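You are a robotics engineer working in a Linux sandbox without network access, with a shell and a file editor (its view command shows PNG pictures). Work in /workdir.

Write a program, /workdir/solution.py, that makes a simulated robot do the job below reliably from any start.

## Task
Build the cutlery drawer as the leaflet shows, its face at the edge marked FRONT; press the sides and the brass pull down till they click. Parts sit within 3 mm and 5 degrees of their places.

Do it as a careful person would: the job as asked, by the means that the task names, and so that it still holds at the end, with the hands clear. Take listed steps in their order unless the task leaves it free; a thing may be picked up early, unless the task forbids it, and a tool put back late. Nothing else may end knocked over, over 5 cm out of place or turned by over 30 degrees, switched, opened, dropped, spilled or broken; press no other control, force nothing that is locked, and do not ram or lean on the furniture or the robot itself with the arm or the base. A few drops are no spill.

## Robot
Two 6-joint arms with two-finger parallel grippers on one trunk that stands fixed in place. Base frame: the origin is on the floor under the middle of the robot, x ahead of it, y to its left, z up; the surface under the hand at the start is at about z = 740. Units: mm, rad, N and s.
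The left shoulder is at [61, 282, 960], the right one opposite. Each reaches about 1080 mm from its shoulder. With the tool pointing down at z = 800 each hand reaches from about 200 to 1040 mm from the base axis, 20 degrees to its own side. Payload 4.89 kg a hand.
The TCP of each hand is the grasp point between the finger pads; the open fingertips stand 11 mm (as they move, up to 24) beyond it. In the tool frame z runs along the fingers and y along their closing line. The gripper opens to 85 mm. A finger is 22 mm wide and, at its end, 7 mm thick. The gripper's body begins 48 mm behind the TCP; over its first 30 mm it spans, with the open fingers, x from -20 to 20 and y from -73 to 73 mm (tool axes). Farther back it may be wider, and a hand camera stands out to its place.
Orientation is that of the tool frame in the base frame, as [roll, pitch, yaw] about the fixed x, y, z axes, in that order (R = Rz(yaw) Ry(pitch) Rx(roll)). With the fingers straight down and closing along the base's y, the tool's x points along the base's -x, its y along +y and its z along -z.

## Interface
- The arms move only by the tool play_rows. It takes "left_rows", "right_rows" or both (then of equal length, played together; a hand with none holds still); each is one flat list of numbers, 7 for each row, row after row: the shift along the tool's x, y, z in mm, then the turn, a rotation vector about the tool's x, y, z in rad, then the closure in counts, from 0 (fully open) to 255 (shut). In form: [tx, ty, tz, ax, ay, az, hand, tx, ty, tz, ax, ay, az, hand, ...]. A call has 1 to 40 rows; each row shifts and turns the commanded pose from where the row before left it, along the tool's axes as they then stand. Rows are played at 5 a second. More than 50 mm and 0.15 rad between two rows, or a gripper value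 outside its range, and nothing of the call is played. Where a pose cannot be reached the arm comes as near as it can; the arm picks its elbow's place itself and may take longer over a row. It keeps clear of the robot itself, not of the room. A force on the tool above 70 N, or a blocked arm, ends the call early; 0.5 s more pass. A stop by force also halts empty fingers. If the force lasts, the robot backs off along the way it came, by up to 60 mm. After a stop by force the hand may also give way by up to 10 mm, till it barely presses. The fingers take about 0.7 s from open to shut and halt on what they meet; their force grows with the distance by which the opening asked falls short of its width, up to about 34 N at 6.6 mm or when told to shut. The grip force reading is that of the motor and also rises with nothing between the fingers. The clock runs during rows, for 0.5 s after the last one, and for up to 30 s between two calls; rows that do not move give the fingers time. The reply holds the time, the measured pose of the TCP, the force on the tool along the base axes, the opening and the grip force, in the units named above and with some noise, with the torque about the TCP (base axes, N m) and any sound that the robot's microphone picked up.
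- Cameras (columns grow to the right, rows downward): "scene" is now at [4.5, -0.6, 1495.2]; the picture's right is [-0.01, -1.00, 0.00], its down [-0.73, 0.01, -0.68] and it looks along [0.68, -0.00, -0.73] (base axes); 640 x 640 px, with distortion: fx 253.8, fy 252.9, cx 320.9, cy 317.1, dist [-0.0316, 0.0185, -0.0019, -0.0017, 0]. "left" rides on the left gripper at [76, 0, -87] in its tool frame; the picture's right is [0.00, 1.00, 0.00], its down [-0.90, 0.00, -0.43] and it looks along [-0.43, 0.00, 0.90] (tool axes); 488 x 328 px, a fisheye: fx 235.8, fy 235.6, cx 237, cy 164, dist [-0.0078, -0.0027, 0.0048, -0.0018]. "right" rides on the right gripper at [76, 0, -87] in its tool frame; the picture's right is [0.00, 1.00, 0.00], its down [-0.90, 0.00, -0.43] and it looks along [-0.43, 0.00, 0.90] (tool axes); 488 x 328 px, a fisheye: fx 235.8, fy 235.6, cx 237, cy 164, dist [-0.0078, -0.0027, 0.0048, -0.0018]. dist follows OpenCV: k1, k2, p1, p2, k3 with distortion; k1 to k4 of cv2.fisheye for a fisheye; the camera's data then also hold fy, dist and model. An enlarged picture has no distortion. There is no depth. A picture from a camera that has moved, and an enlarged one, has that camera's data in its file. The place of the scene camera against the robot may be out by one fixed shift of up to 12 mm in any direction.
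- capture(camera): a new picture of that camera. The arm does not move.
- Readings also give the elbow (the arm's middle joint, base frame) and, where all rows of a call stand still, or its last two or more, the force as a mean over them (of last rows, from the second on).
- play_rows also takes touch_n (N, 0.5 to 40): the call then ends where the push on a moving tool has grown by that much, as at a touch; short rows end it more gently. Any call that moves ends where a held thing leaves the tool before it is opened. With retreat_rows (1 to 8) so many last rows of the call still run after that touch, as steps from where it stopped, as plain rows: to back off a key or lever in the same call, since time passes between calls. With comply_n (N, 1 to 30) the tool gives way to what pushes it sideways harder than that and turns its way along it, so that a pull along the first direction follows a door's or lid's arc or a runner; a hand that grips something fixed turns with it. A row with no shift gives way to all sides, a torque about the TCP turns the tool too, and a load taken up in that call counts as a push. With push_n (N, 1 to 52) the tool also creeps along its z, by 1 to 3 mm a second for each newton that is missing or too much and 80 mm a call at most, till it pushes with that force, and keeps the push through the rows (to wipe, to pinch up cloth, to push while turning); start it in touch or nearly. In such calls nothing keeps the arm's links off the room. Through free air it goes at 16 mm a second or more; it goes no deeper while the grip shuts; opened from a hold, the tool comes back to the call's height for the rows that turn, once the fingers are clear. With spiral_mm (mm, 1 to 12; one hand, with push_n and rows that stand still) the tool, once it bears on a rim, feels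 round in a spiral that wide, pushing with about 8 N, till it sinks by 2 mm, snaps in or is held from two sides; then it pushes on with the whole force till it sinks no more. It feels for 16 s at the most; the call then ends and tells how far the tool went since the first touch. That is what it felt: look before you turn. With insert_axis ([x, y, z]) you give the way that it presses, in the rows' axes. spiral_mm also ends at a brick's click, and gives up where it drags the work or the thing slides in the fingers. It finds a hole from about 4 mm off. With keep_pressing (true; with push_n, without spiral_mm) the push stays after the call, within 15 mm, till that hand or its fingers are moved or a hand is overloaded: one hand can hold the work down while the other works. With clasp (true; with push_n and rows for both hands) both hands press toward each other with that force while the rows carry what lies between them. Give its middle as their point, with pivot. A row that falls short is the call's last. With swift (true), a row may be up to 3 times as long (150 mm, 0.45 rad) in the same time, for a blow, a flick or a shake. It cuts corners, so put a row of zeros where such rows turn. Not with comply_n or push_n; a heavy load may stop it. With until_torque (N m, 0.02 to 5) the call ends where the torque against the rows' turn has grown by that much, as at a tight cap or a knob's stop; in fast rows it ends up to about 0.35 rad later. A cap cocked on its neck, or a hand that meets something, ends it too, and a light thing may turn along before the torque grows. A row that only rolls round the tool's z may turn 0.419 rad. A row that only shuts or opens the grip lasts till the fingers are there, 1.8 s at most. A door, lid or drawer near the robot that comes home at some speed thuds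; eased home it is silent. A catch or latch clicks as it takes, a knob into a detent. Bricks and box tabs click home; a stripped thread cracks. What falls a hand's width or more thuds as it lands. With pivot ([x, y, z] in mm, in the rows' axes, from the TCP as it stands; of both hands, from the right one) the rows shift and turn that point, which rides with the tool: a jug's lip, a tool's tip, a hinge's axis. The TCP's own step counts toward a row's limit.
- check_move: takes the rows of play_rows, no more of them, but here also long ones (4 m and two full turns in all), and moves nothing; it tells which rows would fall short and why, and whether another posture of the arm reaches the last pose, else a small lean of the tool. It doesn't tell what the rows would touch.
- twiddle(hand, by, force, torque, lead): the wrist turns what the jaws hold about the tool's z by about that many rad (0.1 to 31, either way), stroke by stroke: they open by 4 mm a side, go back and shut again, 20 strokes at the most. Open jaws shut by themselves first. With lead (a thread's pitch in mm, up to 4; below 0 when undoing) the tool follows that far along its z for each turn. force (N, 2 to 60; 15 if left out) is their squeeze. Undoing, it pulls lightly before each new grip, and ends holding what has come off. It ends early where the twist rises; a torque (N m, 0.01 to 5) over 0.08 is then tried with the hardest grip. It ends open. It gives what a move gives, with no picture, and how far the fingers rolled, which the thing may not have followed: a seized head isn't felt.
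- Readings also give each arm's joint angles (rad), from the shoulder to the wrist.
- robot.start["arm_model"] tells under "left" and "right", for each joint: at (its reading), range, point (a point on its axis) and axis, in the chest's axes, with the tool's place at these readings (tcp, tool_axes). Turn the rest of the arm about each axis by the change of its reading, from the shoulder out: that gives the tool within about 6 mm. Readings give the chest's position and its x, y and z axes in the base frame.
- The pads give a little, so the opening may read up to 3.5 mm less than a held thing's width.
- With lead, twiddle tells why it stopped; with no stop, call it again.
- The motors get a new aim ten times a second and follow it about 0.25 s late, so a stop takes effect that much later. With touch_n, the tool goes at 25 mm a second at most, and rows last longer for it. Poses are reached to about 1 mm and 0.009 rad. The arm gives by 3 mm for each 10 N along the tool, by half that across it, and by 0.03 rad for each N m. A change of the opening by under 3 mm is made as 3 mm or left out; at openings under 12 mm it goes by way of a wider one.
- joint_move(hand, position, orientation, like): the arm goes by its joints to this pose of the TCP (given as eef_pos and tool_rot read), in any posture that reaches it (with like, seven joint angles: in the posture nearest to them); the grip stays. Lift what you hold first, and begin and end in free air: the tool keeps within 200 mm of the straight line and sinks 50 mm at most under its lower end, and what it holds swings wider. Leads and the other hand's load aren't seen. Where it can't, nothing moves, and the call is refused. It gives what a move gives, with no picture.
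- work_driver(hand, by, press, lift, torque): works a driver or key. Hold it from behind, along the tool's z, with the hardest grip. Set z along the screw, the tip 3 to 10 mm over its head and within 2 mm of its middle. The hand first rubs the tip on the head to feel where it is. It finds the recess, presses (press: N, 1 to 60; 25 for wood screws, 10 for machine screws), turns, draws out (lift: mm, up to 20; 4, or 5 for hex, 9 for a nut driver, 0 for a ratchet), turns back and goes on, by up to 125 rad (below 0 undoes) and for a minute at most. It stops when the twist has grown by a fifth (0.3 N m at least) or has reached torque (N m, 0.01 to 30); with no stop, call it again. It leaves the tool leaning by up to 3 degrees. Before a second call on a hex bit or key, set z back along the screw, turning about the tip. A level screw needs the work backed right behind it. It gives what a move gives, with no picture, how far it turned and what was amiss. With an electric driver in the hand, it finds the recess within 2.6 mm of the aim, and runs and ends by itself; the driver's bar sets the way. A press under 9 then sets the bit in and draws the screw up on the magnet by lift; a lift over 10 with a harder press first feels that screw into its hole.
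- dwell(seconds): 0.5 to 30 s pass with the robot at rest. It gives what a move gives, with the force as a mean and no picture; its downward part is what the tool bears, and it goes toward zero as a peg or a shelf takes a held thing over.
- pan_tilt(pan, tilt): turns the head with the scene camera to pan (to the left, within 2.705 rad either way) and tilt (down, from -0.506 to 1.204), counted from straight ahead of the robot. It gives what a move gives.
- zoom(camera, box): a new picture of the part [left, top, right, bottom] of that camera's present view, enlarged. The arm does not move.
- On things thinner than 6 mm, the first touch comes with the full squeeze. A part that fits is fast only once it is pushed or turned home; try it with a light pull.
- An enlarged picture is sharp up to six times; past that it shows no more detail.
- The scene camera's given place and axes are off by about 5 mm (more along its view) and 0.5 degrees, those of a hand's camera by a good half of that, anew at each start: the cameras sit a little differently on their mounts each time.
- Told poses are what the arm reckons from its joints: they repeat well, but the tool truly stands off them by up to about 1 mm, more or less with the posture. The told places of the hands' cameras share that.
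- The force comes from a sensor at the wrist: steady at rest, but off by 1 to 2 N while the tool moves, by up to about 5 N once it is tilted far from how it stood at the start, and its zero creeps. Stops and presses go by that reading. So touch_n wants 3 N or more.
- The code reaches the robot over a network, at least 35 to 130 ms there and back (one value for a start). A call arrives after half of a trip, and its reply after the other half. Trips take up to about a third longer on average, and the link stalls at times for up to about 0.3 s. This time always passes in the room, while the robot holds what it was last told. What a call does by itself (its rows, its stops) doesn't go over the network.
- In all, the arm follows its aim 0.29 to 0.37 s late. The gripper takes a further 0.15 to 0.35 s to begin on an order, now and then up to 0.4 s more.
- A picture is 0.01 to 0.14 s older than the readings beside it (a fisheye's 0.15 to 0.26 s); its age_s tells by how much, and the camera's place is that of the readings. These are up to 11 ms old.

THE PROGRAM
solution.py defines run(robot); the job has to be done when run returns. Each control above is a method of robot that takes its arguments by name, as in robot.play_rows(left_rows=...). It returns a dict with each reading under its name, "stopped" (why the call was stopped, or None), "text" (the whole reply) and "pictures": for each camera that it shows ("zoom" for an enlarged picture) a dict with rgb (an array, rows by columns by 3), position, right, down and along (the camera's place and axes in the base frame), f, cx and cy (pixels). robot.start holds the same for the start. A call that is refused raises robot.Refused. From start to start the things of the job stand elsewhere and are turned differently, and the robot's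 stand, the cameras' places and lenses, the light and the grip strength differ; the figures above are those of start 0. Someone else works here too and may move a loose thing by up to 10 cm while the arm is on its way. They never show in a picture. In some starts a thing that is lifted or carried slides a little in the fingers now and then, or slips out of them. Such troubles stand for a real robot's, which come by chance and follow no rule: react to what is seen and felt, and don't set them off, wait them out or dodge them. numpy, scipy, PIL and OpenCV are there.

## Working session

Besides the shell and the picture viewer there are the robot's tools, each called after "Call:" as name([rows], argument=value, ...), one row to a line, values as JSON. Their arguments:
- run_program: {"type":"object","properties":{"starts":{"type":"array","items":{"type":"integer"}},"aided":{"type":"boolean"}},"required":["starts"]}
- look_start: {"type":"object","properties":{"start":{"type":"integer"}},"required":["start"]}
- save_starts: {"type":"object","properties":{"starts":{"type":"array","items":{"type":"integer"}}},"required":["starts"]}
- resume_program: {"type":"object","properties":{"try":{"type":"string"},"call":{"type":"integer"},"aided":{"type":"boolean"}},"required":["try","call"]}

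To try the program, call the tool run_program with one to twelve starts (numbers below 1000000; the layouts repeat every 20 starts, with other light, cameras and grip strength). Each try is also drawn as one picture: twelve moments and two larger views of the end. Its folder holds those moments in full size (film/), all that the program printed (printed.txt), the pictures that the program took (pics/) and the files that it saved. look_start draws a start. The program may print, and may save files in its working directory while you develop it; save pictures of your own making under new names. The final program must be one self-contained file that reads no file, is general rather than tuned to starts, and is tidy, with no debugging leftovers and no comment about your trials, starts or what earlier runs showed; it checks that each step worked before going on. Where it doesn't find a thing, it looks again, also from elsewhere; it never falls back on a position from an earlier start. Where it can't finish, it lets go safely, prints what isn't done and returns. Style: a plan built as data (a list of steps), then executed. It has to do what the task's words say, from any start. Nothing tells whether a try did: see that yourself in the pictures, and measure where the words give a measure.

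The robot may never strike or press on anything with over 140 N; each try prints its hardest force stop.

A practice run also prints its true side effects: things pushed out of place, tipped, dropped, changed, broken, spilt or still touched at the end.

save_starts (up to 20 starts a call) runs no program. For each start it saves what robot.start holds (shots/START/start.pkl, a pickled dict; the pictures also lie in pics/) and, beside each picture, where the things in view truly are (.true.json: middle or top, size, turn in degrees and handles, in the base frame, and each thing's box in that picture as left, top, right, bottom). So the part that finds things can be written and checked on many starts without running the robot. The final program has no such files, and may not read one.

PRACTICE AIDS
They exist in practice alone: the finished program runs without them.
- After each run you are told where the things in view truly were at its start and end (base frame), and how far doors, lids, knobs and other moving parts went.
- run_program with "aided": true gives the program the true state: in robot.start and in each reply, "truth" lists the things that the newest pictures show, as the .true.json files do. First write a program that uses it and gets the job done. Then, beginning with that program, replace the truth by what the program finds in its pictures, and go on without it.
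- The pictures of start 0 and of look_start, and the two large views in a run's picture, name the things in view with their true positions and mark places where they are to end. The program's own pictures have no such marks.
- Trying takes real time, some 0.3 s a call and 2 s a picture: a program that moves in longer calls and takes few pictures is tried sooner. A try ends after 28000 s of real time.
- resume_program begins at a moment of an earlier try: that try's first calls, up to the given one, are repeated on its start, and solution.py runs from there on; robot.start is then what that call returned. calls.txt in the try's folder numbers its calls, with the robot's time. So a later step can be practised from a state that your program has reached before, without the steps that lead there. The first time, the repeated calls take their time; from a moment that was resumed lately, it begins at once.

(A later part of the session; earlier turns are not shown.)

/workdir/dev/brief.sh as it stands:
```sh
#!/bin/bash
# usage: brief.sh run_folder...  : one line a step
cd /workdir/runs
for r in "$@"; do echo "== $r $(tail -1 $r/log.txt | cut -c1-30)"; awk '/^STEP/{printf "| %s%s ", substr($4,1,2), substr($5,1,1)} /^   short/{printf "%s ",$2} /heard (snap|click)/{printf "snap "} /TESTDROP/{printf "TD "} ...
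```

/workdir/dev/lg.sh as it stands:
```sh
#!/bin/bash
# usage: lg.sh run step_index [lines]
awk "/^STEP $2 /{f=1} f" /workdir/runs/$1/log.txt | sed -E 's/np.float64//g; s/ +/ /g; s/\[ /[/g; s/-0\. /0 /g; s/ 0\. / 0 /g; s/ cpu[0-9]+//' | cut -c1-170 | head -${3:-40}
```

```bash
cd /workdir && for r in $(ls runs | grep -E '^(02[0-9]|030|031|032|033|042)'); do [ -f runs/$r/log.txt ] && awk -v r=$r '/^STEP/{name=$4" "$5} /^ +rim/{last=$0} /^ +short/{ if ($2+0>6) print r, name, $0, "|", last; last="" }' runs/$r/log.txt; done | sed -E 's/ +/ /g' | cut -c1-170 | head -100; ls runs | grep -E '^(02[0-9]|030|031|032|033|042)' | wc -l
```

```text
021_start106 back short 65.8 (0, 0) | rim 68 force [-0.8 -2.6 5.7] [ 0.43 0.11 -0.05] None
021_start106 back short 63.9 (0, 0) | rim 68 force [-1. 0.7 1.4] [-0.04 0.05 0.05] None
021_start106 back short 68.8 (0, 1.5) | rim 68 force [-1.9 -0.6 10. ] [-0.01 0.05 0.03] None
021_start107 back short 65.2 (0, 0) | rim 68 force [-0.1 2.2 5.6] [-0.45 -0.06 0.08] None
021_start107 back short 66.4 (0, 0) | rim 68 force [0.5 2.5 5.7] [-0.37 0.02 0.04] None
021_start107 back short 68.9 (0, 1.5) | rim 68 force [-1.9 -1.4 10.2] [-0.04 -0.02 0.01] None
021_start110 right side short 7.0 (0, 0) | rim 9 force [2. 0.5 6.1] [-0.03 0.51 0.05] None
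021_start117 left side short 10.9 (0, 0) | rim 9 force [ 0.3 0.7 10.7] [ 0.05 -0.17 -0.03] None
021_start117 back short 65.0 (0, 0) | rim 68 force [ 0.6 -1.4 4.1] [0.38 0.12 0.03] None
021_start117 cross divider short 64.3 (0, 0) | rim 68 force [ 0.5 -1. 2.4] [ 0.23 -0.03 -0.02] None
021_start117 cross divider short 64.1 (0, 0) | rim 68 force [1.8 0. 1.4] [ 0.2 0.03 -0.13] None
021_start117 cross divider short 67.4 (0, 1.5) | rim 68 force [-0.9 -0.9 9.7] [-0.02 0.09 0.01] None
021_start117 long divider short 65.0 (0, 0) | rim 68 force [-2.3 -0.3 2. ] [ 0.07 -0.07 -0.01] None
021_start117 long divider short 64.8 (0, 0) | rim 68 force [-2.6 -0.4 2.6] [ 0.05 -0.1 0. ] None
021_start117 long divider short 64.9 (0, 1.5) | rim 68 force [-2.4 0.7 2.1] [-0.01 -0.07 0.03] None
021_start117 long divider short 66.7 (0, -1.5) | rim 68 force [0.4 0.3 4.9] [ 0.07 -0.36 0.01] None
021_start117 short divider short 65.0 (0, 0) | rim 68 force [ 2.8 -0.5 1.9] [ 0.05 -0.03 0.02] None
021_start117 short divider short 65.0 (0, 0) | rim 68 force [0.4 3.3 2.7] [ 0.15 0.04 -0.09] None
021_start117 short divider short 41.3 (0, 1.5) | rim 45 force [-2.2 0.3 2.5] [-0.05 0.03 -0.01] None
021_start117 short divider short 68.6 (0, -1.5) | rim 68 force [-0.3 1.2 11.3] [ 0.03 0.33 -0.03] None
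021_start117 short divider short 45.6 (2, 0) | rim 45 force [-2.2 0.7 8.7] [ 0.02 -0.14 0. ] None
021_start117 pull short 12.3 (0, 0) | rim 16 force [1.4 0.4 1.9] [-0.03 0.01 0.03] None
021_start119 inner front short 64.8 (0, 0) | rim 68 force [-0.8 0.8 1.8] [-0.09 -0.02 0.03] None
021_start119 cross divider short 51.6 (0, 0) | rim 68 force [ 2.3 -1.1 0.8] [-0.07 0.04 -0.1 ] None
021_start119 cross divider short 63.5 (0, 0) | rim 68 force [ 2.2 -0.2 2.4] [-0.12 0.22 0.04] None
022_start120 left side short 13.7 (0, 0) | rim 9 force [-4.1 3.3 19.2] [-0.05, 0.26, -0.2] None
022_start126 left side short 10.0 (0, 0) | rim 9 force [-2.2 0.2 12.9] [0.18, 0.05, 0.03] None
022_start128 long divider short 63.2 (0, 0) | rim 68 force [0.1 0.3 1.9] [-0.04, 0.02, 0.0] None
022_start129 short divider short 64.9 (0, 0) | rim 68 force [-1.9 0.1 2.6] [0.05, 0.09, -0.01] None
022_start129 short divider short 41.5 (0, 0) | rim 45 force [ 2.3 -1.8 2.7] [0.03, 0.0, 0.02] None
022_start129 short divider short 41.1 (0, 0) | rim 45 force [ 2.7 -0.5 2.3] [0.01, -0.02, -0.02] None
022_start129 short divider short 43.0 (0, 1.5) | rim 45 force [-3.7 0.4 6.2] [0.1, 0.2, -0.04] None
022_start129 short divider short 67.0 (0, -1.5) | rim 68 force [-1.1 0.3 6.7] [0.07, -0.12, 0.01] None
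022_start129 short divider short 44.3 (2, 0) | rim 45 force [-0.3 0.3 6.2] [0.03, 0.22, -0.02] None
022_start129 pull short 12.4 (0, 0) | rim 16 force [-0.9 0.4 1.6] [0.01, 0.03, 0.01] None
022_start133 left side short 12.5 (0, 0) | rim 9 force [ 0.2 -0.1 13.3] [0.22, 0.29, 0.06] None
022_start133 left side short 11.7 (0, 0) | rim 9 force [-1.8 0.3 11. ] [0.27, 0.02, 0.25] None
022_start133 left side short 10.8 (0, 1.5) | rim 9 force [-1.8 0.7 10.5] [0.35, 0.39, 0.18] None
022_start133 left side short 9.2 (0, -1.5) | rim 9 force [-0.2 -3. 7.3] [0.15, -0.2, 0.24] None
022_start137 cross divider short 50.1 (0, 0) | rim 68 force [-0.1 -0.4 -0.4] [0.08, 0.07, 0.08] None
022_start138 back short 64.5 (0, 0) | rim 68 force [-1.5 0.9 1.9] [-0.05, -0.09, 0.06] None
022_start138 long divider short 6.1 (0, 0) | rim 45 force [-0.4 0.6 -0.4] [-0.08, -0.07, 0.01] None
023_start120 left side short 12.3 (0, 0) | rim 9 force [-3.3 1.5 16.9] [-0.07, 0.19, -0.01] None
023_start131 back short 66.2 (0, 0) | rim 68 force [-0.4 -1.8 4.9] [0.39, 0.08, 0.02] None
023_start131 back short 65.6 (0, 0) | rim 68 force [-0.5 -1.2 5.6] [0.5, 0.06, -0.02] None
023_start131 back short 68.6 (0, 1.5) | rim 68 force [-0.6 -0.6 9. ] [0.12, 0.05, -0.01] None
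023_start131 long divider short 44.1 (0, 0) | rim 45 force [-3.5 1.7 8. ] [0.06, -0.66, 0.1] None
023_start133 left side short 8.7 (0, 0) | rim 9 force [ 2.3 -0.5 7.9] [0.08, 0.46, 0.0] None
023_start133 left side short 8.3 (0, 0) | rim 9 force [ 0.9 -3. 6.5] [-0.15, -0.14, 0.16] None
023_start133 short divider short 40.7 (0, 0) | rim 45 force [-1.9 -0.2 2.5] [0.1, 0.13, -0.02] None
023_start133 short divider short 11.1 (0, 0) | rim 45 force [-0.2 -0.9 -0.1] [0.14, 0.0, 0.0] None
023_start135 long divider short 64.8 (0, 0) | rim 68 force [ 0.6 -0.9 2.6] [0.14, 0.14, -0.01] None
023_start135 short divider short 40.9 (0, 0) | rim 45 force [-3.4 1. 1.8] [-0.03, 0.1, 0.0] None
023_start136 long divider short 63.9 (0, 0) | rim 68 force [ 0.3 -0.2 2. ] [0.0, 0.05, 0.01] None
023_start142 inner front short 44.8 (0, 0) | rim 68 force [ 1.9 -0.7 -0.3] [-0.02, 0.26, 0.06] None
023_start142 back short 65.2 (0, 0) | rim 68 force [-1.7 0. 3.3] [-0.08, -0.23, -0.04] None
023_start142 cross divider short 36.3 (0, 0) | rim 68 force [-0.2 -0.4 -0.3] [0.08, 0.02, 0.0] None
023_start154 back short 64.9 (0, 0) | rim 68 force [1. 1.6 5.4] [-0.35, -0.04, -0.12] None
023_start154 cross divider short 63.9 (0, 0) | rim 68 force [0.5 1.1 1.6] [-0.3, 0.06, 0.01] None
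023_start159 cross divider short 64.5 (0, 0) | rim 68 force [ 0.6 -1.1 1.4] [0.0, 0.16, 0.16] None
026_start161 long divider short 65.2 (0, 0) | rim 68 force [-2.3 0.1 2.6] [-0.02, -0.02, -0.02] None
026_start161 short divider short 41.5 (0, 0) | rim 45 force [3.4 0.5 1.5] [-0.1, -0.07, 0.0] None
026_start163 left side short 8.8 (0, 0) | rim 9 force [-0.2 0.9 8.8] [-0.19, -0.07, 0.02] None
026_start163 inner front short 51.0 (0, 0) | rim 68 force [ 0.9 -0.6 0.8] [-0.05, 0.11, -0.02] None
026_start168 long divider short 64.3 (0, 0) | rim 68 force [-2.9 -0.3 2.6] [-0.12, -0.14, -0.05] None
026_start172 long divider short 6.2 (0, 0) | rim 45 force [-0.1 -0.4 0.3] [0.05, -0.02, 0.0] None
027_start180 inner front short 65.2 (0, 0) | rim 68 force [-2.4 -0.8 2.6] [0.15, 0.19, 0.18] None
027_start180 long divider short 63.7 (0, 0) | rim 68 force [0.8 0. 2.1] [-0.02, 0.21, -0.01] None
027_start180 short divider short 38.5 (0, 0) | rim 45 force [-0.4 -0.6 0.4] [0.07, 0.03, -0.03] None
027_start181 short divider short 19.9 (0, 0) | rim 45 force [-0.4 -0.5 0.4] [0.08, -0.07, -0.02] None
027_start181 short divider short 62.5 (0, 0) | rim 68 force [-0.7 -0.9 0.1] [0.13, -0.09, -0.03] None
027_start181 short divider short 63.3 (0, 1.5) | rim 68 force [-0.3 -0.1 0.4] [0.03, -0.04, -0.02] None
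027_start183 back short 64.4 (0, 0) | rim 68 force [-2.6 -0.2 3.6] [-0.15, -0.09, -0.12] None
027_start183 back short 64.2 (0, 0) | rim 68 force [-2.4 1.2 2.8] [-0.24, -0.07, -0.09] None
027_start183 back short 65.8 (0, 1.5) | rim 68 force [2.8 1.4 5.6] [-0.15, 0.63, 0.05] None
027_start183 back short 66.2 (0, -1.5) | rim 68 force [-1.8 -1. 7. ] [-0.12, -0.24, 0.04] None
027_start183 back short 63.7 (2, 0) | rim 68 force [2.1 1. 1.4] [-0.15, 0.08, -0.04] None
027_start183 back short 65.9 (-2, 0) | rim 68 force [-2.6 0. 6.1] [-0.14, -0.42, -0.1] None
027_start183 cross divider short 63.6 (0, 0) | rim 68 force [-2.2 -0.7 1.6] [0.01, -0.1, -0.07] None
027_start183 face short 18.9 (0, 0) | rim 20 force [-0.5 -0.1 7.1] [-0.04, -0.03, -0.05] None
027_start183 face short 19.3 (0, 0) | rim 20 force [-0.5 0.3 6.9] [-0.08, -0.03, -0.04] None
027_start183 face short 18.9 (0, 1.5) | rim 20 force [0.1 0.2 7.3] [-0.03, -0.12, -0.02] None
027_start183 face short 18.8 (0, -1.5) | rim 20 force [-1.4 -0.3 8.4] [-0.12, -0.03, -0.05] None
027_start183 face short 19.1 (2, 0) | rim 20 force [-1. 0.5 7.7] [0.02, -0.16, 0.02] None
027_start183 face short 19.0 (-2, 0) | rim 20 force [-0.5 -0.7 7.1] [-0.13, -0.17, -0.08] None
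027_start183 face short 18.7 (0, 0) | rim 20 force [-0.1 0.4 6.6] [0.1, -0.08, 0.01] None
027_start183 face short 19.1 (0, 0) | rim 20 force [-0.7 0.8 5.7] [0.05, -0.08, 0.01] None
027_start183 face short 18.9 (0, 1.5) | rim 20 force [-0.9 -0.5 6.6] [-0.02, -0.06, -0.04] None
027_start183 face short 19.0 (0, -1.5) | rim 20 force [-0.3 -1. 6.7] [-0.09, -0.15, 0.08] None
027_start183 face short 19.1 (2, 0) | rim 20 force [-0.9 0.6 7.3] [0.11, -0.1, 0.02] None
027_start183 face short 19.0 (0, 0) | rim 20 force [-0.5 -0.8 6.3] [-0.04, -0.02, -0.04] None
027_start183 face short 19.0 (0, 0) | rim 20 force [-0.4 0.4 7.6] [-0.15, -0.01, -0.04] None
027_start183 face short 19.4 (0, 1.5) | rim 20 force [-0.2 0.4 6.1] [0.0, -0.07, -0.01] None
027_start183 face short 19.3 (0, -1.5) | rim 20 force [-0.8 -0.2 7.1] [-0.12, -0.05, -0.03] None
027_start183 face short 19.4 (2, 0) | rim 20 force [ 0. -0.1 7. ] [-0.02, 0.0, -0.01] None
027_start183 face short 19.3 (-2, 0) | rim 20 force [-0.2 0.5 7. ] [-0.05, 0.03, -0.01] None
027_start183 face short 19.1 (0, 0) | rim 20 force [0. 1.1 6.6] [-0.01, -0.02, 0.04] None
027_start183 face short 19.2 (0, 0) | rim 20 force [-0.9 -0.1 7.5] [-0.03, -0.03, -0.02] None
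027_start183 face short 19.1 (0, 1.5) | rim 20 force [-0.2 0.5 5.4] [0.14, 0.01, 0.04] None
027_start183 face short 19.0 (0, -1.5) | rim 20 force [ 0.5 -0.7 6.6] [-0.15, -0.03, 0.05] None
113
```

```bash
cd /workdir && for r in $(ls runs | grep -E '^(031|032|042)'); do [ -f runs/$r/log.txt ] && awk -v r=$r '/^STEP/{name=$4" "$5} /^ +rim/{last=$0} /^ +short/{ if ($2+0>6) print r, name, $0, "|", last; last="" }' runs/$r/log.txt; done | sed -E 's/ +/ /g' | grep -v 246.face | cut -c1-140 | head -40
```

```text
031_start203 short divider short 6.8 (0, 0) | rim 35 force [0.8 0.6 0.1] [0.04, 0.05, 0.01]
031_start205 back short 68.7 (0, 0) | rim 63.5 force [-0.8 -0.5 9.5] [-0.05, -0.04, 0.01]
031_start205 back short 64.3 (0, 0) | rim 63.5 force [-0.1 0.1 2.4] [-0.42, -0.05, 0.15]
031_start205 back short 68.8 (0, 1.5) | rim 63.5 force [ 0.6 -0.5 10.2] [-0.03, -0.06, 0.04]
031_start206 inner front short 63.5 (0, 0) | rim 63.5 force [-0.2 -0.5 2.1] [0.21, 0.06, 0.08]
031_start206 long divider short 41.5 (0, 0) | rim 40.5 force [-0.1 -0.7 3.4] [0.13, -0.2, 0.04]
031_start207 back short 64.9 (0, 0) | rim 63.5 force [-0.7 -0.8 3.2] [0.2, -0.05, 0.05]
031_start207 back short 64.3 (0, 0) | rim 63.5 force [-0.3 0.9 1.8] [0.31, -0.01, 0.01]
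031_start207 back short 68.9 (0, 1.5) | rim 63.5 force [ 0.6 -0.5 9.8] [0.04, -0.13, 0.05]
032_start214 back short 65.0 (0, 0) | rim 63.5 force [-0.6 0.5 4.2] [-0.42, -0.02, 0.0]
032_start214 back short 64.9 (0, 0) | rim 63.5 force [0.1 0.2 3.5] [-0.45, -0.08, 0.05]
032_start214 back short 69.4 (0, 1.5) | rim 63.5 force [-0.7 -0.2 9.4] [-0.16, -0.01, -0.01]
032_start217 short divider short 64.4 (0, 0) | rim 63.5 force [-0.2 0.9 1.4] [0.01, 0.01, -0.05]
042_start235 back short 65.0 (0, 0) | rim 63.5 force [0. 0.7 5.3] [-0.41, 0.2, 0.0]
042_start235 short divider short 37.7 (0, 0) | rim 35 force [-2.3 1. 5.3] [0.03, -0.18, 0.04]
042_start246 long divider short 40.8 (0, 0) | rim 40.5 force [-0.9 -0.4 1.7] [0.06, 0.1, -0.01]
042_start246 long divider short 44.2 (0, 0) | rim 40.5 force [0.3 0.6 6.6] [0.13, -0.23, -0.16]
```

Call:
run_program(starts=[236,238,239,240,242,243,244,245,247,248])

```text
start 236: the program ran to its end; ended at 864 s after 522 calls; force stops 0; side effects: none; picture: runs/043_start236/film.png
truly, at the start (base frame, mm): drawer bottom middle [708.0, -55.0, 746.0], turned -87.0 degrees; inner front middle [625.0, -395.0, 784.0], turned -90.0 degrees; drawer back middle [670.0, -395.0, 784.0], turned -90.0 degrees; cross divider middle [580.0, -395.0, 772.0], turned -90.0 degrees; long divider middle [715.0, 210.0, 772.0], turned 0.0 degrees; long divider middle [715.0, 248.0, 772.0], turned 0.0 degrees; long divider middle [715.0, 286.0, 772.0], turned 0.0 degrees; short divider middle [669.0, 324.0, 772.0], turned 0.0 degrees; short divider middle [761.0, 324.0, 772.0], turned 0.0 degrees; drawer face middle [732.0, -395.0, 797.0], turned -90.0 degrees; top till middle [838.0, -354.0, 751.0], turned -110.0 degrees; left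 drawer side middle [715.0, 169.0, 779.0], turned -90.0 degrees; right drawer side middle [715.0, 125.0, 779.0], turned -90.0 degrees; edge pull middle [775.0, 401.0, 748.0], turned 86.0 degrees
truly, at the end (base frame, mm): drawer bottom middle [667.0, -75.0, 746.0], turned -89.0 degrees; inner front middle [543.0, -78.0, 786.0], turned -89.0 degrees; drawer back middle [790.0, -73.0, 786.0], turned -89.0 degrees; cross divider middle [725.0, -74.0, 774.0], turned -89.0 degrees; long divider middle [634.0, -76.0, 774.0], turned 1.0 degrees; long divider middle [635.0, -134.0, 774.0], turned 2.0 degrees; long divider middle [633.0, -18.0, 774.0], turned 1.0 degrees; short divider middle [757.0, -34.0, 774.0], turned 1.0 degrees; short divider middle [758.0, -112.0, 774.0], turned 2.0 degrees; drawer face middle [533.0, -77.0, 790.0], turned -89.0 degrees; top till middle [755.0, -74.0, 808.0], turned -89.0 degrees; left drawer side middle [664.0, 48.0, 782.0], turned -89.0 degrees; right drawer side middle [669.0, -198.0, 782.0], turned -89.0 degrees; edge pull middle [512.0, -78.0, 829.0], turned -89.0 degrees

start 238: the program ran to its end; ended at 799 s after 475 calls; force stops 0; side effects: none; picture: runs/043_start238/film.png
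truly, at the start (base frame, mm): drawer bottom middle [673.0, 20.0, 746.0], turned -3.0 degrees; inner front middle [625.0, -295.0, 784.0], turned -90.0 degrees; drawer back middle [670.0, -295.0, 784.0], turned -90.0 degrees; cross divider middle [477.0, -164.0, 762.0], turned -101.0 degrees; long divider middle [715.0, 310.0, 772.0], turned 0.0 degrees; long divider middle [715.0, 348.0, 772.0], turned 0.0 degrees; long divider middle [715.0, 386.0, 772.0], turned 0.0 degrees; short divider middle [669.0, 424.0, 772.0], turned 0.0 degrees; short divider middle [761.0, 424.0, 772.0], turned 0.0 degrees; drawer face middle [732.0, -295.0, 797.0], turned -90.0 degrees; top till middle [956.0, -303.0, 751.0], turned 133.0 degrees; left drawer side middle [715.0, 269.0, 779.0], turned -90.0 degrees; right drawer side middle [715.0, 225.0, 779.0], turned -90.0 degrees; edge pull middle [877.0, 378.0, 748.0], turned -34.0 degrees
truly, at the end (base frame, mm): drawer bottom middle [673.0, 20.0, 746.0], turned -3.0 degrees; inner front middle [667.0, -103.0, 786.0], turned -3.0 degrees; drawer back middle [680.0, 143.0, 786.0], turned -3.0 degrees; cross divider middle [677.0, 77.0, 774.0], turned -3.0 degrees; long divider middle [614.0, -10.0, 774.0], turned -93.0 degrees; long divider middle [730.0, -16.0, 774.0], turned -93.0 degrees; long divider middle [672.0, -13.0, 774.0], turned -93.0 degrees; short divider middle [640.0, 113.0, 774.0], turned -93.0 degrees; short divider middle [718.0, 108.0, 774.0], turned -93.0 degrees; drawer face middle [665.0, -114.0, 790.0], turned -3.0 degrees; top till middle [678.0, 107.0, 808.0], turned 177.0 degrees; left drawer side middle [550.0, 26.0, 782.0], turned -3.0 degrees; right drawer side middle [796.0, 13.0, 782.0],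 turned -3.0 degrees; edge pull middle [664.0, -135.0, 829.0], turned -3.0 degrees

start 239: the program ran to its end; ended at 1095 s after 649 calls; force stops 0; side effects: none; picture: runs/043_start239/film.png
truly, at the start (base frame, mm): drawer bottom middle [733.0, 29.0, 746.0], turned -175.0 degrees; inner front middle [625.0, -295.0, 784.0], turned -90.0 degrees; drawer back middle [670.0, -295.0, 784.0], turned -90.0 degrees; cross divider middle [518.0, -118.0, 762.0], turned -121.0 degrees; long divider middle [715.0, 310.0, 772.0], turned 0.0 degrees; long divider middle [715.0, 348.0, 772.0], turned 0.0 degrees; long divider middle [715.0, 386.0, 772.0], turned 0.0 degrees; short divider middle [669.0, 424.0, 772.0], turned 0.0 degrees; short divider middle [761.0, 424.0, 772.0], turned 0.0 degrees; drawer face middle [732.0, -295.0, 797.0], turned -90.0 degrees; top till middle [926.0, -271.0, 751.0], turned 26.0 degrees; left drawer side middle [715.0, 269.0, 779.0], turned -90.0 degrees; right drawer side middle [715.0, 225.0, 779.0], turned -90.0 degrees; edge pull middle [958.0, 444.0, 748.0], turned 11.0 degrees
truly, at the end (base frame, mm): drawer bottom middle [691.0, 2.0, 746.0], turned 178.0 degrees; inner front middle [695.0, 126.0, 786.0], turned 178.0 degrees; drawer back middle [688.0, -121.0, 786.0], turned 178.0 degrees; cross divider middle [690.0, -56.0, 774.0], turned 178.0 degrees; long divider middle [750.0, 33.0, 774.0], turned -92.0 degrees; long divider middle [634.0, 37.0, 774.0], turned -92.0 degrees; long divider middle [692.0, 35.0, 774.0], turned -92.0 degrees; short divider middle [728.0, -90.0, 774.0], turned -92.0 degrees; short divider middle [650.0, -87.0, 774.0], turned 88.0 degrees; drawer face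 middle [696.0, 136.0, 790.0], turned 178.0 degrees; top till middle [690.0, -85.0, 808.0], turned -2.0 degrees; left drawer side middle [814.0, -1.0, 782.0], turned 178.0 degrees; right drawer side middle [568.0, 6.0, 782.0], turned 178.0 degrees; edge pull middle [697.0, 156.0, 830.0], turned 178.0 degrees

start 240: the program ran to its end; ended at 1020 s after 595 calls; force stops 0; side effects: none; picture: runs/043_start240/film.png
truly, at the start (base frame, mm): drawer bottom middle [842.0, 29.0, 746.0], turned -90.0 degrees; inner front middle [725.0, -295.0, 784.0], turned -90.0 degrees; drawer back middle [770.0, -295.0, 784.0], turned -90.0 degrees; cross divider middle [620.0, -49.0, 762.0], turned 67.0 degrees; long divider middle [815.0, 310.0, 772.0], turned 0.0 degrees; long divider middle [815.0, 348.0, 772.0], turned 0.0 degrees; long divider middle [815.0, 386.0, 772.0], turned 0.0 degrees; short divider middle [769.0, 424.0, 772.0], turned 0.0 degrees; short divider middle [861.0, 424.0, 772.0], turned 0.0 degrees; drawer face middle [832.0, -295.0, 797.0], turned -90.0 degrees; top till middle [1065.0, -342.0, 751.0], turned -63.0 degrees; left drawer side middle [815.0, 269.0, 779.0], turned -90.0 degrees; right drawer side middle [815.0, 225.0, 779.0], turned -90.0 degrees; edge pull middle [960.0, 338.0, 748.0], turned 96.0 degrees
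truly, at the end (base frame, mm): drawer bottom middle [714.0, 37.0, 746.0], turned -84.0 degrees; inner front middle [591.0, 24.0, 786.0], turned -84.0 degrees; drawer back middle [836.0, 49.0, 786.0], turned -84.0 degrees; cross divider middle [772.0, 43.0, 774.0], turned -84.0 degrees; long divider middle [676.0, 91.0, 774.0], turned 6.0 degrees; long divider middle [688.0, -24.0, 774.0], turned 6.0 degrees; long divider middle [681.0, 33.0, 774.0], turned 6.0 degrees; short divider middle [800.0, 85.0, 774.0], turned 6.0 degrees; short divider middle [808.0, 8.0, 774.0], turned 6.0 degrees; drawer face middle [582.0, 24.0, 790.0], turned -84.0 degrees; top till middle [802.0, 46.0, 808.0], turned -84.0 degrees; left drawer side middle [702.0, 159.0, 782.0], turned -84.0 degrees; right drawer side middle [726.0, -86.0, 782.0], turned -84.0 degrees; edge pull middle [561.0, 22.0, 830.0], turned -84.0 degrees

start 242: the program ran to its end; ended at 785 s after 484 calls; force stops 0; side effects: none; picture: runs/043_start242/film.png
truly, at the start (base frame, mm): drawer bottom middle [630.0, -107.0, 746.0], turned -8.0 degrees; inner front middle [675.0, -445.0, 784.0], turned -90.0 degrees; drawer back middle [720.0, -445.0, 784.0], turned -90.0 degrees; cross divider middle [545.0, -435.0, 762.0], turned 107.0 degrees; long divider middle [765.0, 160.0, 772.0], turned 0.0 degrees; long divider middle [765.0, 198.0, 772.0], turned 0.0 degrees; long divider middle [765.0, 236.0, 772.0], turned 0.0 degrees; short divider middle [719.0, 274.0, 772.0], turned 0.0 degrees; short divider middle [811.0, 274.0, 772.0], turned 0.0 degrees; drawer face middle [782.0, -445.0, 797.0], turned -90.0 degrees; top till middle [1009.0, -401.0, 751.0], turned -19.0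 degrees; left drawer side middle [765.0, 119.0, 779.0], turned -90.0 degrees; right drawer side middle [765.0, 75.0, 779.0], turned -90.0 degrees; edge pull middle [863.0, -85.0, 748.0], turned -108.0 degrees
truly, at the end (base frame, mm): drawer bottom middle [630.0, -106.0, 746.0], turned -8.0 degrees; inner front middle [613.0, -228.0, 786.0], turned -8.0 degrees; drawer back middle [648.0, 15.0, 786.0], turned -8.0 degrees; cross divider middle [639.0, -49.0, 774.0], turned -8.0 degrees; long divider middle [568.0, -131.0, 774.0], turned -98.0 degrees; long divider middle [626.0, -139.0, 774.0], turned -98.0 degrees; long divider middle [683.0, -147.0, 774.0], turned -98.0 degrees; short divider middle [605.0, -12.0, 774.0], turned -97.0 degrees; short divider middle [682.0, -23.0, 774.0], turned -98.0 degrees; drawer face middle [611.0, -238.0, 790.0], turned -8.0 degrees; top till middle [644.0, -19.0, 808.0], turned -8.0 degrees; left drawer side middle [509.0, -89.0, 782.0], turned -8.0 degrees; right drawer side middle [752.0, -124.0, 782.0], turned -8.0 degrees; edge pull middle [608.0, -259.0, 830.0], turned -8.0 degrees

start 243: the program ran to its end; ended at 889 s after 523 calls; force stops 0; side effects: none; picture: runs/043_start243/film.png
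truly, at the start (base frame, mm): drawer bottom middle [888.0, -49.0, 746.0], turned 178.0 degrees; inner front middle [775.0, -395.0, 784.0], turned -90.0 degrees; drawer back middle [820.0, -395.0, 784.0], turned -90.0 degrees; cross divider middle [667.0, -134.0, 762.0], turned -117.0 degrees; long divider middle [865.0, 210.0, 772.0], turned 0.0 degrees; long divider middle [865.0, 248.0, 772.0], turned 0.0 degrees; long divider middle [865.0, 286.0, 772.0], turned 0.0 degrees; short divider middle [819.0, 324.0, 772.0], turned 0.0 degrees; short divider middle [911.0, 324.0, 772.0], turned 0.0 degrees; drawer face middle [882.0, -395.0, 797.0], turned -90.0 degrees; top till middle [1106.0, -342.0, 751.0], turned 36.0 degrees; left drawer side middle [865.0, 169.0, 779.0], turned -90.0 degrees; right drawer side middle [865.0, 125.0, 779.0], turned -90.0 degrees; edge pull middle [861.0, 440.0, 748.0], turned -165.0 degrees
truly, at the end (base frame, mm): drawer bottom middle [740.0, -95.0, 746.0], turned 175.0 degrees; inner front middle [751.0, 28.0, 786.0], turned 175.0 degrees; drawer back middle [729.0, -217.0, 786.0], turned 175.0 degrees; cross divider middle [735.0, -152.0, 774.0], turned 175.0 degrees; long divider middle [801.0, -68.0, 774.0], turned -95.0 degrees; long divider middle [743.0, -62.0, 774.0], turned -95.0 degrees; long divider middle [685.0, -56.0, 774.0], turned -95.0 degrees; short divider middle [771.0, -188.0, 774.0], turned -95.0 degrees; short divider middle [694.0, -181.0, 774.0], turned -96.0 degrees; drawer face middle [754.0, 38.0, 790.0], turned 175.0 degrees; top till middle [732.0, -182.0, 808.0], turned -5.0 degrees; left drawer side middle [863.0, -106.0, 782.0], turned 175.0 degrees; right drawer side middle [618.0, -83.0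, 782.0], turned 175.0 degrees; edge pull middle [756.0, 59.0, 829.0], turned 175.0 degrees

start 244: the program ran to its end; ended at 1027 s after 582 calls; force stops 0; side effects: none; picture: runs/043_start244/film.png
truly, at the start (base frame, mm): drawer bottom middle [834.0, -102.0, 746.0], turned -92.0 degrees; inner front middle [775.0, -445.0, 784.0], turned -90.0 degrees; drawer back middle [820.0, -445.0, 784.0], turned -90.0 degrees; cross divider middle [864.0, -257.0, 762.0], turned -4.0 degrees; long divider middle [865.0, 160.0, 772.0], turned 0.0 degrees; long divider middle [865.0, 198.0, 772.0], turned 0.0 degrees; long divider middle [865.0, 236.0, 772.0], turned 0.0 degrees; short divider middle [819.0, 274.0, 772.0], turned 0.0 degrees; short divider middle [911.0, 274.0, 772.0], turned 0.0 degrees; drawer face middle [936.0, -435.0, 787.0], turned 93.0 degrees; top till middle [1025.0, -521.0, 751.0], turned -87.0 degrees; left drawer side middle [865.0, 119.0, 779.0], turned -90.0 degrees; right drawer side middle [865.0, 75.0, 779.0], turned -90.0 degrees; edge pull middle [873.0, 357.0, 748.0], turned 84.0 degrees
truly, at the end (base frame, mm): drawer bottom middle [735.0, -116.0, 746.0], turned -89.0 degrees; inner front middle [611.0, -118.0, 786.0], turned -89.0 degrees; drawer back middle [858.0, -114.0, 786.0], turned -89.0 degrees; cross divider middle [793.0, -115.0, 774.0], turned -89.0 degrees; long divider middle [702.0, -59.0, 774.0], turned 1.0 degrees; long divider middle [703.0, -175.0, 774.0], turned 1.0 degrees; long divider middle [701.0, -117.0, 774.0], turned 1.0 degrees; short divider middle [825.0, -76.0, 774.0], turned 2.0 degrees; short divider middle [827.0, -153.0, 774.0], turned 1.0 degrees; drawer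 face middle [601.0, -118.0, 790.0], turned -89.0 degrees; top till middle [822.0, -114.0, 808.0], turned -89.0 degrees; left drawer side middle [732.0, 7.0, 782.0], turned -89.0 degrees; right drawer side middle [737.0, -239.0, 782.0], turned -89.0 degrees; edge pull middle [581.0, -119.0, 830.0], turned -89.0 degrees

start 245: the program ran to its end; ended at 967 s after 562 calls; force stops 0; side effects: none; picture: runs/043_start245/film.png
truly, at the start (base frame, mm): drawer bottom middle [804.0, -21.0, 746.0], turned -87.0 degrees; inner front middle [675.0, -345.0, 784.0], turned -90.0 degrees; drawer back middle [720.0, -345.0, 784.0], turned -90.0 degrees; cross divider middle [535.0, -127.0, 762.0], turned 87.0 degrees; long divider middle [765.0, 260.0, 772.0], turned 0.0 degrees; long divider middle [765.0, 298.0, 772.0], turned 0.0 degrees; long divider middle [765.0, 336.0, 772.0], turned 0.0 degrees; short divider middle [719.0, 374.0, 772.0], turned 0.0 degrees; short divider middle [811.0, 374.0, 772.0], turned 0.0 degrees; drawer face middle [782.0, -345.0, 797.0], turned -90.0 degrees; top till middle [935.0, -387.0, 751.0], turned 158.0 degrees; left drawer side middle [765.0, 219.0, 779.0], turned -90.0 degrees; right drawer side middle [765.0, 175.0, 779.0], turned -90.0 degrees; edge pull middle [956.0, 201.0, 748.0], turned 111.0 degrees
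truly, at the end (base frame, mm): drawer bottom middle [702.0, -40.0, 746.0], turned -87.0 degrees; inner front middle [579.0, -47.0, 786.0], turned -87.0 degrees; drawer back middle [825.0, -33.0, 786.0], turned -87.0 degrees; cross divider middle [760.0, -37.0, 774.0], turned -87.0 degrees; long divider middle [667.0, 16.0, 774.0], turned 3.0 degrees; long divider middle [670.0, -42.0, 774.0], turned 3.0 degrees; long divider middle [674.0, -100.0, 774.0], turned 3.0 degrees; short divider middle [791.0, 4.0, 774.0], turned 4.0 degrees; short divider middle [795.0, -74.0, 774.0], turned 3.0 degrees; drawer face middle [568.0, -48.0, 790.0], turned -87.0 degrees; top till middle [789.0, -35.0, 808.0], turned 93.0 degrees; left drawer side middle [695.0, 83.0, 782.0], turned -87.0 degrees; right drawer side middle [709.0, -163.0, 782.0], turned -87.0 degrees; edge pull middle [547.0, -49.0, 829.0], turned -87.0 degrees

start 247: the program ran to its end; ended at 884 s after 515 calls; force stops 0; side effects: none; picture: runs/043_start247/film.png
truly, at the start (base frame, mm): drawer bottom middle [609.0, 91.0, 746.0], turned -90.0 degrees; inner front middle [625.0, -245.0, 784.0], turned -90.0 degrees; drawer back middle [670.0, -245.0, 784.0], turned -90.0 degrees; cross divider middle [599.0, -78.0, 762.0], turned -169.0 degrees; long divider middle [715.0, 360.0, 772.0], turned 0.0 degrees; long divider middle [715.0, 398.0, 772.0], turned 0.0 degrees; long divider middle [715.0, 436.0, 772.0], turned 0.0 degrees; short divider middle [669.0, 474.0, 772.0], turned 0.0 degrees; short divider middle [761.0, 474.0, 772.0], turned 0.0 degrees; drawer face middle [732.0, -245.0, 797.0], turned -90.0 degrees; top till middle [832.0, -288.0, 751.0], turned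 90.0 degrees; left drawer side middle [715.0, 319.0, 779.0], turned -90.0 degrees; right drawer side middle [715.0, 275.0, 779.0], turned -90.0 degrees; edge pull middle [838.0, 11.0, 748.0], turned 152.0 degrees
truly, at the end (base frame, mm): drawer bottom middle [622.0, 77.0, 746.0], turned -91.0 degrees; inner front middle [498.0, 80.0, 786.0], turned -91.0 degrees; drawer back middle [745.0, 74.0, 786.0], turned -91.0 degrees; cross divider middle [679.0, 76.0, 774.0], turned -91.0 degrees; long divider middle [590.0, 136.0, 774.0], turned -1.0 degrees; long divider middle [587.0, 20.0, 774.0], turned -1.0 degrees; long divider middle [589.0, 78.0, 774.0], turned -1.0 degrees; short divider middle [712.0, 36.0, 774.0], turned -1.0 degrees; short divider middle [713.0, 114.0, 774.0], turned -1.0 degrees; drawer face middle [488.0, 80.0, 790.0], turned -91.0 degrees; top till middle [710.0, 75.0, 808.0], turned 89.0 degrees; left drawer side middle [624.0, 200.0, 782.0], turned -91.0 degrees; right drawer side middle [619.0, -46.0, 782.0], turned -91.0 degrees; edge pull middle [467.0, 81.0, 830.0], turned -91.0 degrees

start 248: the program ran to its end; ended at 1271 s after 723 calls; force stops 0; side effects: none; picture: runs/043_start248/film.png
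truly, at the start (base frame, mm): drawer bottom middle [694.0, -77.0, 746.0], turned 99.0 degrees; inner front middle [725.0, -395.0, 784.0], turned -90.0 degrees; drawer back middle [770.0, -395.0, 784.0], turned -90.0 degrees; cross divider middle [726.0, -234.0, 762.0], turned -179.0 degrees; long divider middle [815.0, 210.0, 772.0], turned 0.0 degrees; long divider middle [815.0, 248.0, 772.0], turned 0.0 degrees; long divider middle [815.0, 286.0, 772.0], turned 0.0 degrees; short divider middle [769.0, 324.0, 772.0], turned 0.0 degrees; short divider middle [861.0, 324.0, 772.0], turned 0.0 degrees; drawer face middle [898.0, -395.0, 787.0], turned 87.0 degrees; top till middle [1068.0, -407.0, 751.0], turned 96.0 degrees; left drawer side middle [815.0, 169.0, 779.0], turned -90.0 degrees; right drawer side middle [815.0, 125.0, 779.0], turned -90.0 degrees; edge pull middle [920.0, -75.0, 748.0], turned -153.0 degrees
truly, at the end (base frame, mm): drawer bottom middle [711.0, -94.0, 746.0], turned 95.0 degrees; inner front middle [833.0, -82.0, 786.0], turned 95.0 degrees; drawer back middle [588.0, -106.0, 786.0], turned 95.0 degrees; cross divider middle [653.0, -100.0, 774.0], turned 95.0 degrees; long divider middle [749.0, -148.0, 774.0], turned 6.0 degrees; long divider middle [738.0, -33.0, 774.0], turned 6.0 degrees; long divider middle [743.0, -91.0, 774.0], turned 5.0 degrees; short divider middle [624.0, -142.0, 774.0], turned 5.0 degrees; short divider middle [617.0, -64.0, 774.0], turned 6.0 degrees; drawer face middle [844.0, -82.0, 790.0], turned 95.0 degrees; top till middle [623.0, -101.0, 808.0], turned 96.0 degrees; left drawer side middle [722.0, -217.0, 782.0], turned 95.0 degrees; right drawer side middle [700.0, 28.0, 782.0], turned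 95.0 degrees; edge pull middle [865.0, -80.0, 829.0], turned 95.0 degrees
```

```bash
cd /workdir && bash dev/brief.sh $(ls runs | grep ^043) 2>&1 | sed -E 's/press snap/P/g; s/ \| +\| +$//; s/the //g' | fold -w 240
```

```text
== 043_start236 end 864 522 cpu 102.085045747
|  |  drag | les 2.0 P | ris 1.3 P | inf 50.5 snap -0.1 | ba 0.0 | crd -0.4 | lod <long divider isn't where it was> find -1.1 | lod -0.6 | lod -0.7 | shd -0.2 | shd 0.5 | fa -1.0 | pu <no hand can take pull to its seat> find 0.5 P | ti -0.4
== 043_start238 end 799 475 cpu 63.592948461
|  |  set_down | les 2.2 P | ris 1.4 P | inf -0.1 | ba 0.1 | crd -0.3 | lod -0.0 | lod 0.7 | lod 0.7 | shd 0.4 | shd 0.2 | fa -0.6 | pu 0.7 P | ti -0.1
== 043_start239 end 1095 649 cpu 215.814127642
|  |  set_down drag | les 1.9 P | ris 1.3 P | inf -0.2 | ba <back slipped out of right hand> find -0.0 | crd 0.0 | lod -0.1 | lod -0.7 | lod 43.0 -0.4 | shd <short divider slipped out of left hand> find hand_over -0.2 | shd <short divider s
lipped out of left hand> find hand_over -0.3 | fa 0.2 | pu set_down <pull slipped out of left hand> find <pull isn't where it was> find 0.8 P | ti -0.0
== 043_start240 end 1020 595 cpu 154.295325457
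|  |  set_down drag | les 1.2 P | ris <right side slipped out of left hand> find P | inf -0.4 | ba -0.0 | crd -0.4 | lod 42.8 42.1 0.5 | lod -0.4 | lod 0.0 | shd -0.4 | shd -0.3 | fa -0.3 | pu 1.1 P | ti <till slipped out of right hand> fin
d <till slipped out of right hand> find -0.1
== 043_start242 end 785 484 cpu 80.139896711
|  |  | les 1.3 P | ris 1.2 P | inf -0.1 | ba 0.0 press | crd 0.1 | lod 0.2 | lod 0.1 | lod -0.3 | shd -0.5 | shd 0.1 | fa -0.4 | pu 0.9 P | ti 0.0
== 043_start243 end 889 523 cpu 123.076130579
|  |  set_down drag | les 1.7 P | ris 1.1 P | inf -0.2 | ba 0.5 | crd -0.2 | lod -0.3 | lod -0.4 | lod -0.4 | shd -0.4 | shd -0.2 | fa -0.5 | pu 0.6 P | ti -0.1
== 043_start244 end 1027 582 cpu 182.571024121
|  |  set_down drag <drawer isn't where it was> drag | les 1.9 P | ris 1.3 P | inf 0.2 | ba -0.2 | crd 0.1 | lod -0.6 | lod -0.3 | lod -0.6 | shd 0.3 | shd -0.3 | fa -0.3 | pu 1.6 P | ti -0.5
== 043_start245 end 967 562 cpu 142.120423634
|  |  set_down drag | les 1.8 P | ris 1.4 P | inf -0.2 | ba 0.4 | crd 64.1 -0.1 | lod -0.4 | lod -0.1 press | lod 0.2 | shd 0.6 | shd 0.3 | fa -0.2 | pu THUD <pull slipped out of left hand> find 4.1 P | ti <till isn't where it was> find -0.
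7
== 043_start247 end 884 515 cpu 102.570370986
|  |  set_down drag | les 1.7 P | ris 1.4 P | inf -0.3 | ba -0.2 | crd -0.1 | lod -1.7 | lod -0.1 | lod -0.1 | shd -0.4 | shd 0.3 | fa -0.2 | pu 1.0 P | ti -0.6
== 043_start248 end 1271 723 cpu 208.328778795
|  |  set_down <pull slipped out of right hand> find set_down set_down drag | les 0.7 P | ris 1.0 P | inf -0.3 | ba -1.9 | crd 0.1 | lod 66.4 65.8 66.2 66.1 66.1 66.2 65.9 66.0 <long divider doesn't go in> 65.6 66.0 66.1 -0.5 | lod -0.8 | l
od -0.6 | shd -0.3 | shd 5.1 | fa -0.6 | pu 1.1 P | ti -0.4
```

```bash
cd /workdir && bash dev/lg.sh 043_start236 4 32; grep -n "heard" runs/043_start236/log.txt | grep -v "heard $" | cut -c1-200; grep -n "heard" runs/042_start246/log.txt | grep -v "heard $" | cut -c1-200
```

```text
STEP 4 #111 inner front
[198s #111] build_in inner front
[198s #111] pick inner front
 scores ((0.87), (0.87))
 confirm [0.1 -0.4 0 0. 0 -2.9] err None
 scores ((0.91), (0.88))
 confirm [0.1 0.1 0 0 0 0. ] err None
transfer right 0.0841863849066198
[212s #120] insert right inner front 
 drawer 0.88
 part 0.84 [0.9 0.9 -0.3 -0.3 -2.8 0.2] err None drawer [-0.3 0.4 0 ] err None
 drawer 0.89
 part 0.83 [-0.7 0.1 0.5 -0.3 -0.2 0.1] err None drawer [-0.7 0.2 0.1] err None
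 rim 63.5 force [0.8 0.1 -0.3] [-0.02, -0.1, -0.19]
 rim 58 force [2.6 -2.3 2.8] [0.13, 0.0, -0.19]
 rim 58 force [0.9 -0.4 1.9] [0.13, -0.06, -0.11]
 call 133 play_rows | stopped in row 5 (right hand): the force on the tool changed by as much as was asked; the | heard pop
stopped in row 5 (right hand): the force on the tool changed by as much as was asked; the commanded pose now lies on the row's line, as far along as the tool got
 short 50.5 (0, 0)
 call 134 play_rows | | heard snap
 drawer 0.88
 part 0.81 [-0.7 -0.1 0 0.1 105.3 0.2] err None drawer [-0.2 0 -4. ] err None
 drawer 0.88
 part 0.81 [-0.6 0 0.1 0.1 -1. 0 ] err None drawer [-0.7 0.1 0.2] err None
 rim 63.5 force [-0.5 -0.8 -0.9] [0.13, -0.04, 0.01]
 rim 58 force [-0.5 -1.5 -1. ] [0.22, -0.04, 0.01]
 rim 58 force [-0.1 0 0.4] [0.08, -0.07, 0.03]
 short -0.1 (0, 0)
[256s #149] secure inner front inner front
[256s #149] inspect inner front 
 drawer 0.92
 part 0.88 [0.6 0 0.1 0.7 -2. -1.6] err None drawer [0.7 -0.2 1.2] err None
28:   call 69 play_rows |  | heard snap
55:   call 107 play_rows |  | heard snap
78:   call 133 play_rows | stopped in row 5 (right hand): the force on the tool changed by as much as was asked; the  | heard pop
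81:   call 134 play_rows |  | heard snap
329:   call 484 play_rows |  | heard snap
121:   call 235 play_rows | stopped in row 8 (left hand): the held thing left the tool; the commanded pose is now the  | heard thud
150:   call 274 play_rows |  | heard snap
177:   call 307 play_rows |  | heard snap
264:   call 418 play_rows |  | heard pop
267:   call 423 play_rows | stopped in row 4 (left hand): the held thing left the tool; the commanded pose is now the  | heard snap
585:   call 916 play_rows |  | heard snap
```

```bash
cd /workdir && bash dev/lg.sh 043_start248 7 100 | sed 's/ err None//g' | grep -v "^ drawer" | cut -c1-120
```

```text
STEP 7 #286 long divider
[620s #286] build_in long divider
[620s #286] pick long divider
 scores ((0.76), (0.76))
 confirm [2.2 -0.7 0 0 0 7.6]
 scores ((0.78), (0.74))
 confirm [0.4 0 0. 0 0. -0.5]
transfer left 1.885866254742901
[635s #296] insert left long divider 
 part 0.52 [2.8 1. -0.3 0 0.9 0.1] drawer [0.4 0.3 -0.9]
 part 0.46 [0. 0 0 0 0 0.1] drawer [0. 0.2 0.7]
 rim 63.5 force [1.1 0.6 4.7] [0.07, -0.41, 0.04]
 rim 63.5 force [-0.9 0.5 5.2] [0.0, -0.47, 0.02]
 short 66.4 (0, 0)
 part 0.53 [2.6 0.1 -0.2 0 0.1 0.1] drawer [0.1 -0.2 -0.6]
 part 0.48 [0 0 0 0 -0.1 0.1] drawer [0.1 -0.1 0.7]
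 rim 63.5 force [-0.2 -0.2 3.3] [-0.02, -0.47, -0.01]
 short 65.8 (0, 0)
 part 0.52 [2.4 0.2 0.1 0 -0.3 0.1] drawer [-0.2 0.4 -0.6]
 part 0.44 [0 0 0 0 0 0.1] drawer [0.3 -0.1 0.9]
 rim 63.5 force [-0.5 0.5 4.3] [0.0, -0.5, 0.04]
 short 66.2 (0, -1.5)
 part 0.52 [0.6 -0.2 0.1 0 0.5 0.1] drawer [-0.3 -0.2 -0.8]
 part 0.46 [0. 0 0 0 0 0.1] drawer [0.1 0.3 0.3]
 rim 63.5 force [-0.3 0.1 3.3] [-0.01, -0.44, -0.03]
 short 66.1 (0, 1.5)
 part 0.53 [2.2 0 0. 0 -3. 0.1] drawer [-0.1 -0.2 -0.5]
 part 0.50 [0. 0 0.1 0 0 0.1] drawer [0. 0.1 0.5]
 rim 63.5 force [0.5 -0.2 4.2] [0.01, -0.48, 0.01]
 short 66.1 (2, 0)
 part 0.54 [2.3 -0.1 0 0 1.7 0.1] drawer [-0.1 -0.1 -0.3]
 part 0.49 [0.1 0 0.1 0 0 0.1] drawer [0.2 0.1 0.4]
 rim 63.5 force [-0.7 -0.5 4.5] [0.01, -0.52, 0.0]
 short 66.2 (-2, 0)
 part 0.59 [3.1 0.2 0 0 -2.9 0.1] drawer [-0.2 -0.2 0 ]
 part 0.52 [0 0 -0.1 0 0 0.1] drawer [0.3 0.2 0.4]
 rim 63.5 force [0. 0.2 4.8] [-0.04, -0.51, -0.02]
 short 65.9 (0, -2.8)
 part 0.56 [3.5 0.1 0.2 0 -1. 0.1] drawer [-0.2 0.1 -0.3]
 part 0.59 [4.2 -0.4 -0.2 0 0.4 0.1] drawer [-0.1 -0.1 -0.4]
 part 0.56 [0. 0 0.1 0 0 0 ] drawer [0.1 -0.2 0.3]
 rim 63.5 force [-0.3 0.1 4.8] [0.0, -0.62, -0.03]
 short 66.0 (0, 2.8)
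SETBACK the long divider doesn't go in
[784s #404] get_clear
[785s #405] build_in long divider
[787s #407] pick long divider
transfer left 0.15713944917084346
[787s #407] insert left long divider 
 part 0.62 [0.8 0.5 0 0 1.5 0.1] drawer [0.3 1. 1.4]
 part 0.58 [0 0 -0.1 0 -0.1 0.1] drawer [0.1 -0.5 -1. ]
 rim 63.5 force [-0.6 0 3.9] [0.0, -0.47, 0.05]
 short 65.6 (0, 0)
 part 0.66 [-2.1 -0.2 0.2 -0.1 -5.2 0.1] drawer [-0.3 0.5 -0.7]
 part 0.58 [0 0 0 0 0 0.1] drawer [0. -0.4 0 ]
 rim 63.5 force [0.4 -0.4 3.2] [0.01, -0.49, 0.03]
 short 66.0 (0, 0)
 part 0.64 [1.9 -0.1 -0.3 -0.1 -1.3 0.1] drawer [-0.1 0.1 0.3]
 part 0.60 [0 0 0 0 0 0.1] drawer [0.2 -0.2 0 ]
 rim 63.5 force [-0.6 0.3 2.9] [-0.05, -0.39, 0.02]
 short 66.1 (0, -1.5)
 part 0.63 [0.4 0.1 0.1 0 2.1 0.1] drawer [0. -0.1 0 ]
 part 0.65 [4.8 -0.6 0.3 0 16.4 0.1] drawer [-0.4 0.2 0.1]
 part 0.69 [1.4 0.6 -0.9 0 -7.1 0 ] drawer [0.5 -0.2 0.2]
 part 0.69 [0 0 0. 0 0 0.1] drawer [0.2 -0.1 -0.3]
 rim 63.5 force [0. -0.4 0.4] [-0.08, -0.06, -0.04]
 rim 58 force [-0.1 0 0.5] [-0.07, -0.08, 0.0]
 rim 40.5 force [0. -0.2 0.2] [-0.18, -0.08, 0.04]
 rim 35 force [0.4 -0.9 -0.2] [-0.05, -0.01, 0.05]
 short -0.5 (0, 1.5)
[880s #473] secure long divider long divider
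[880s #473] inspect long divider 
```

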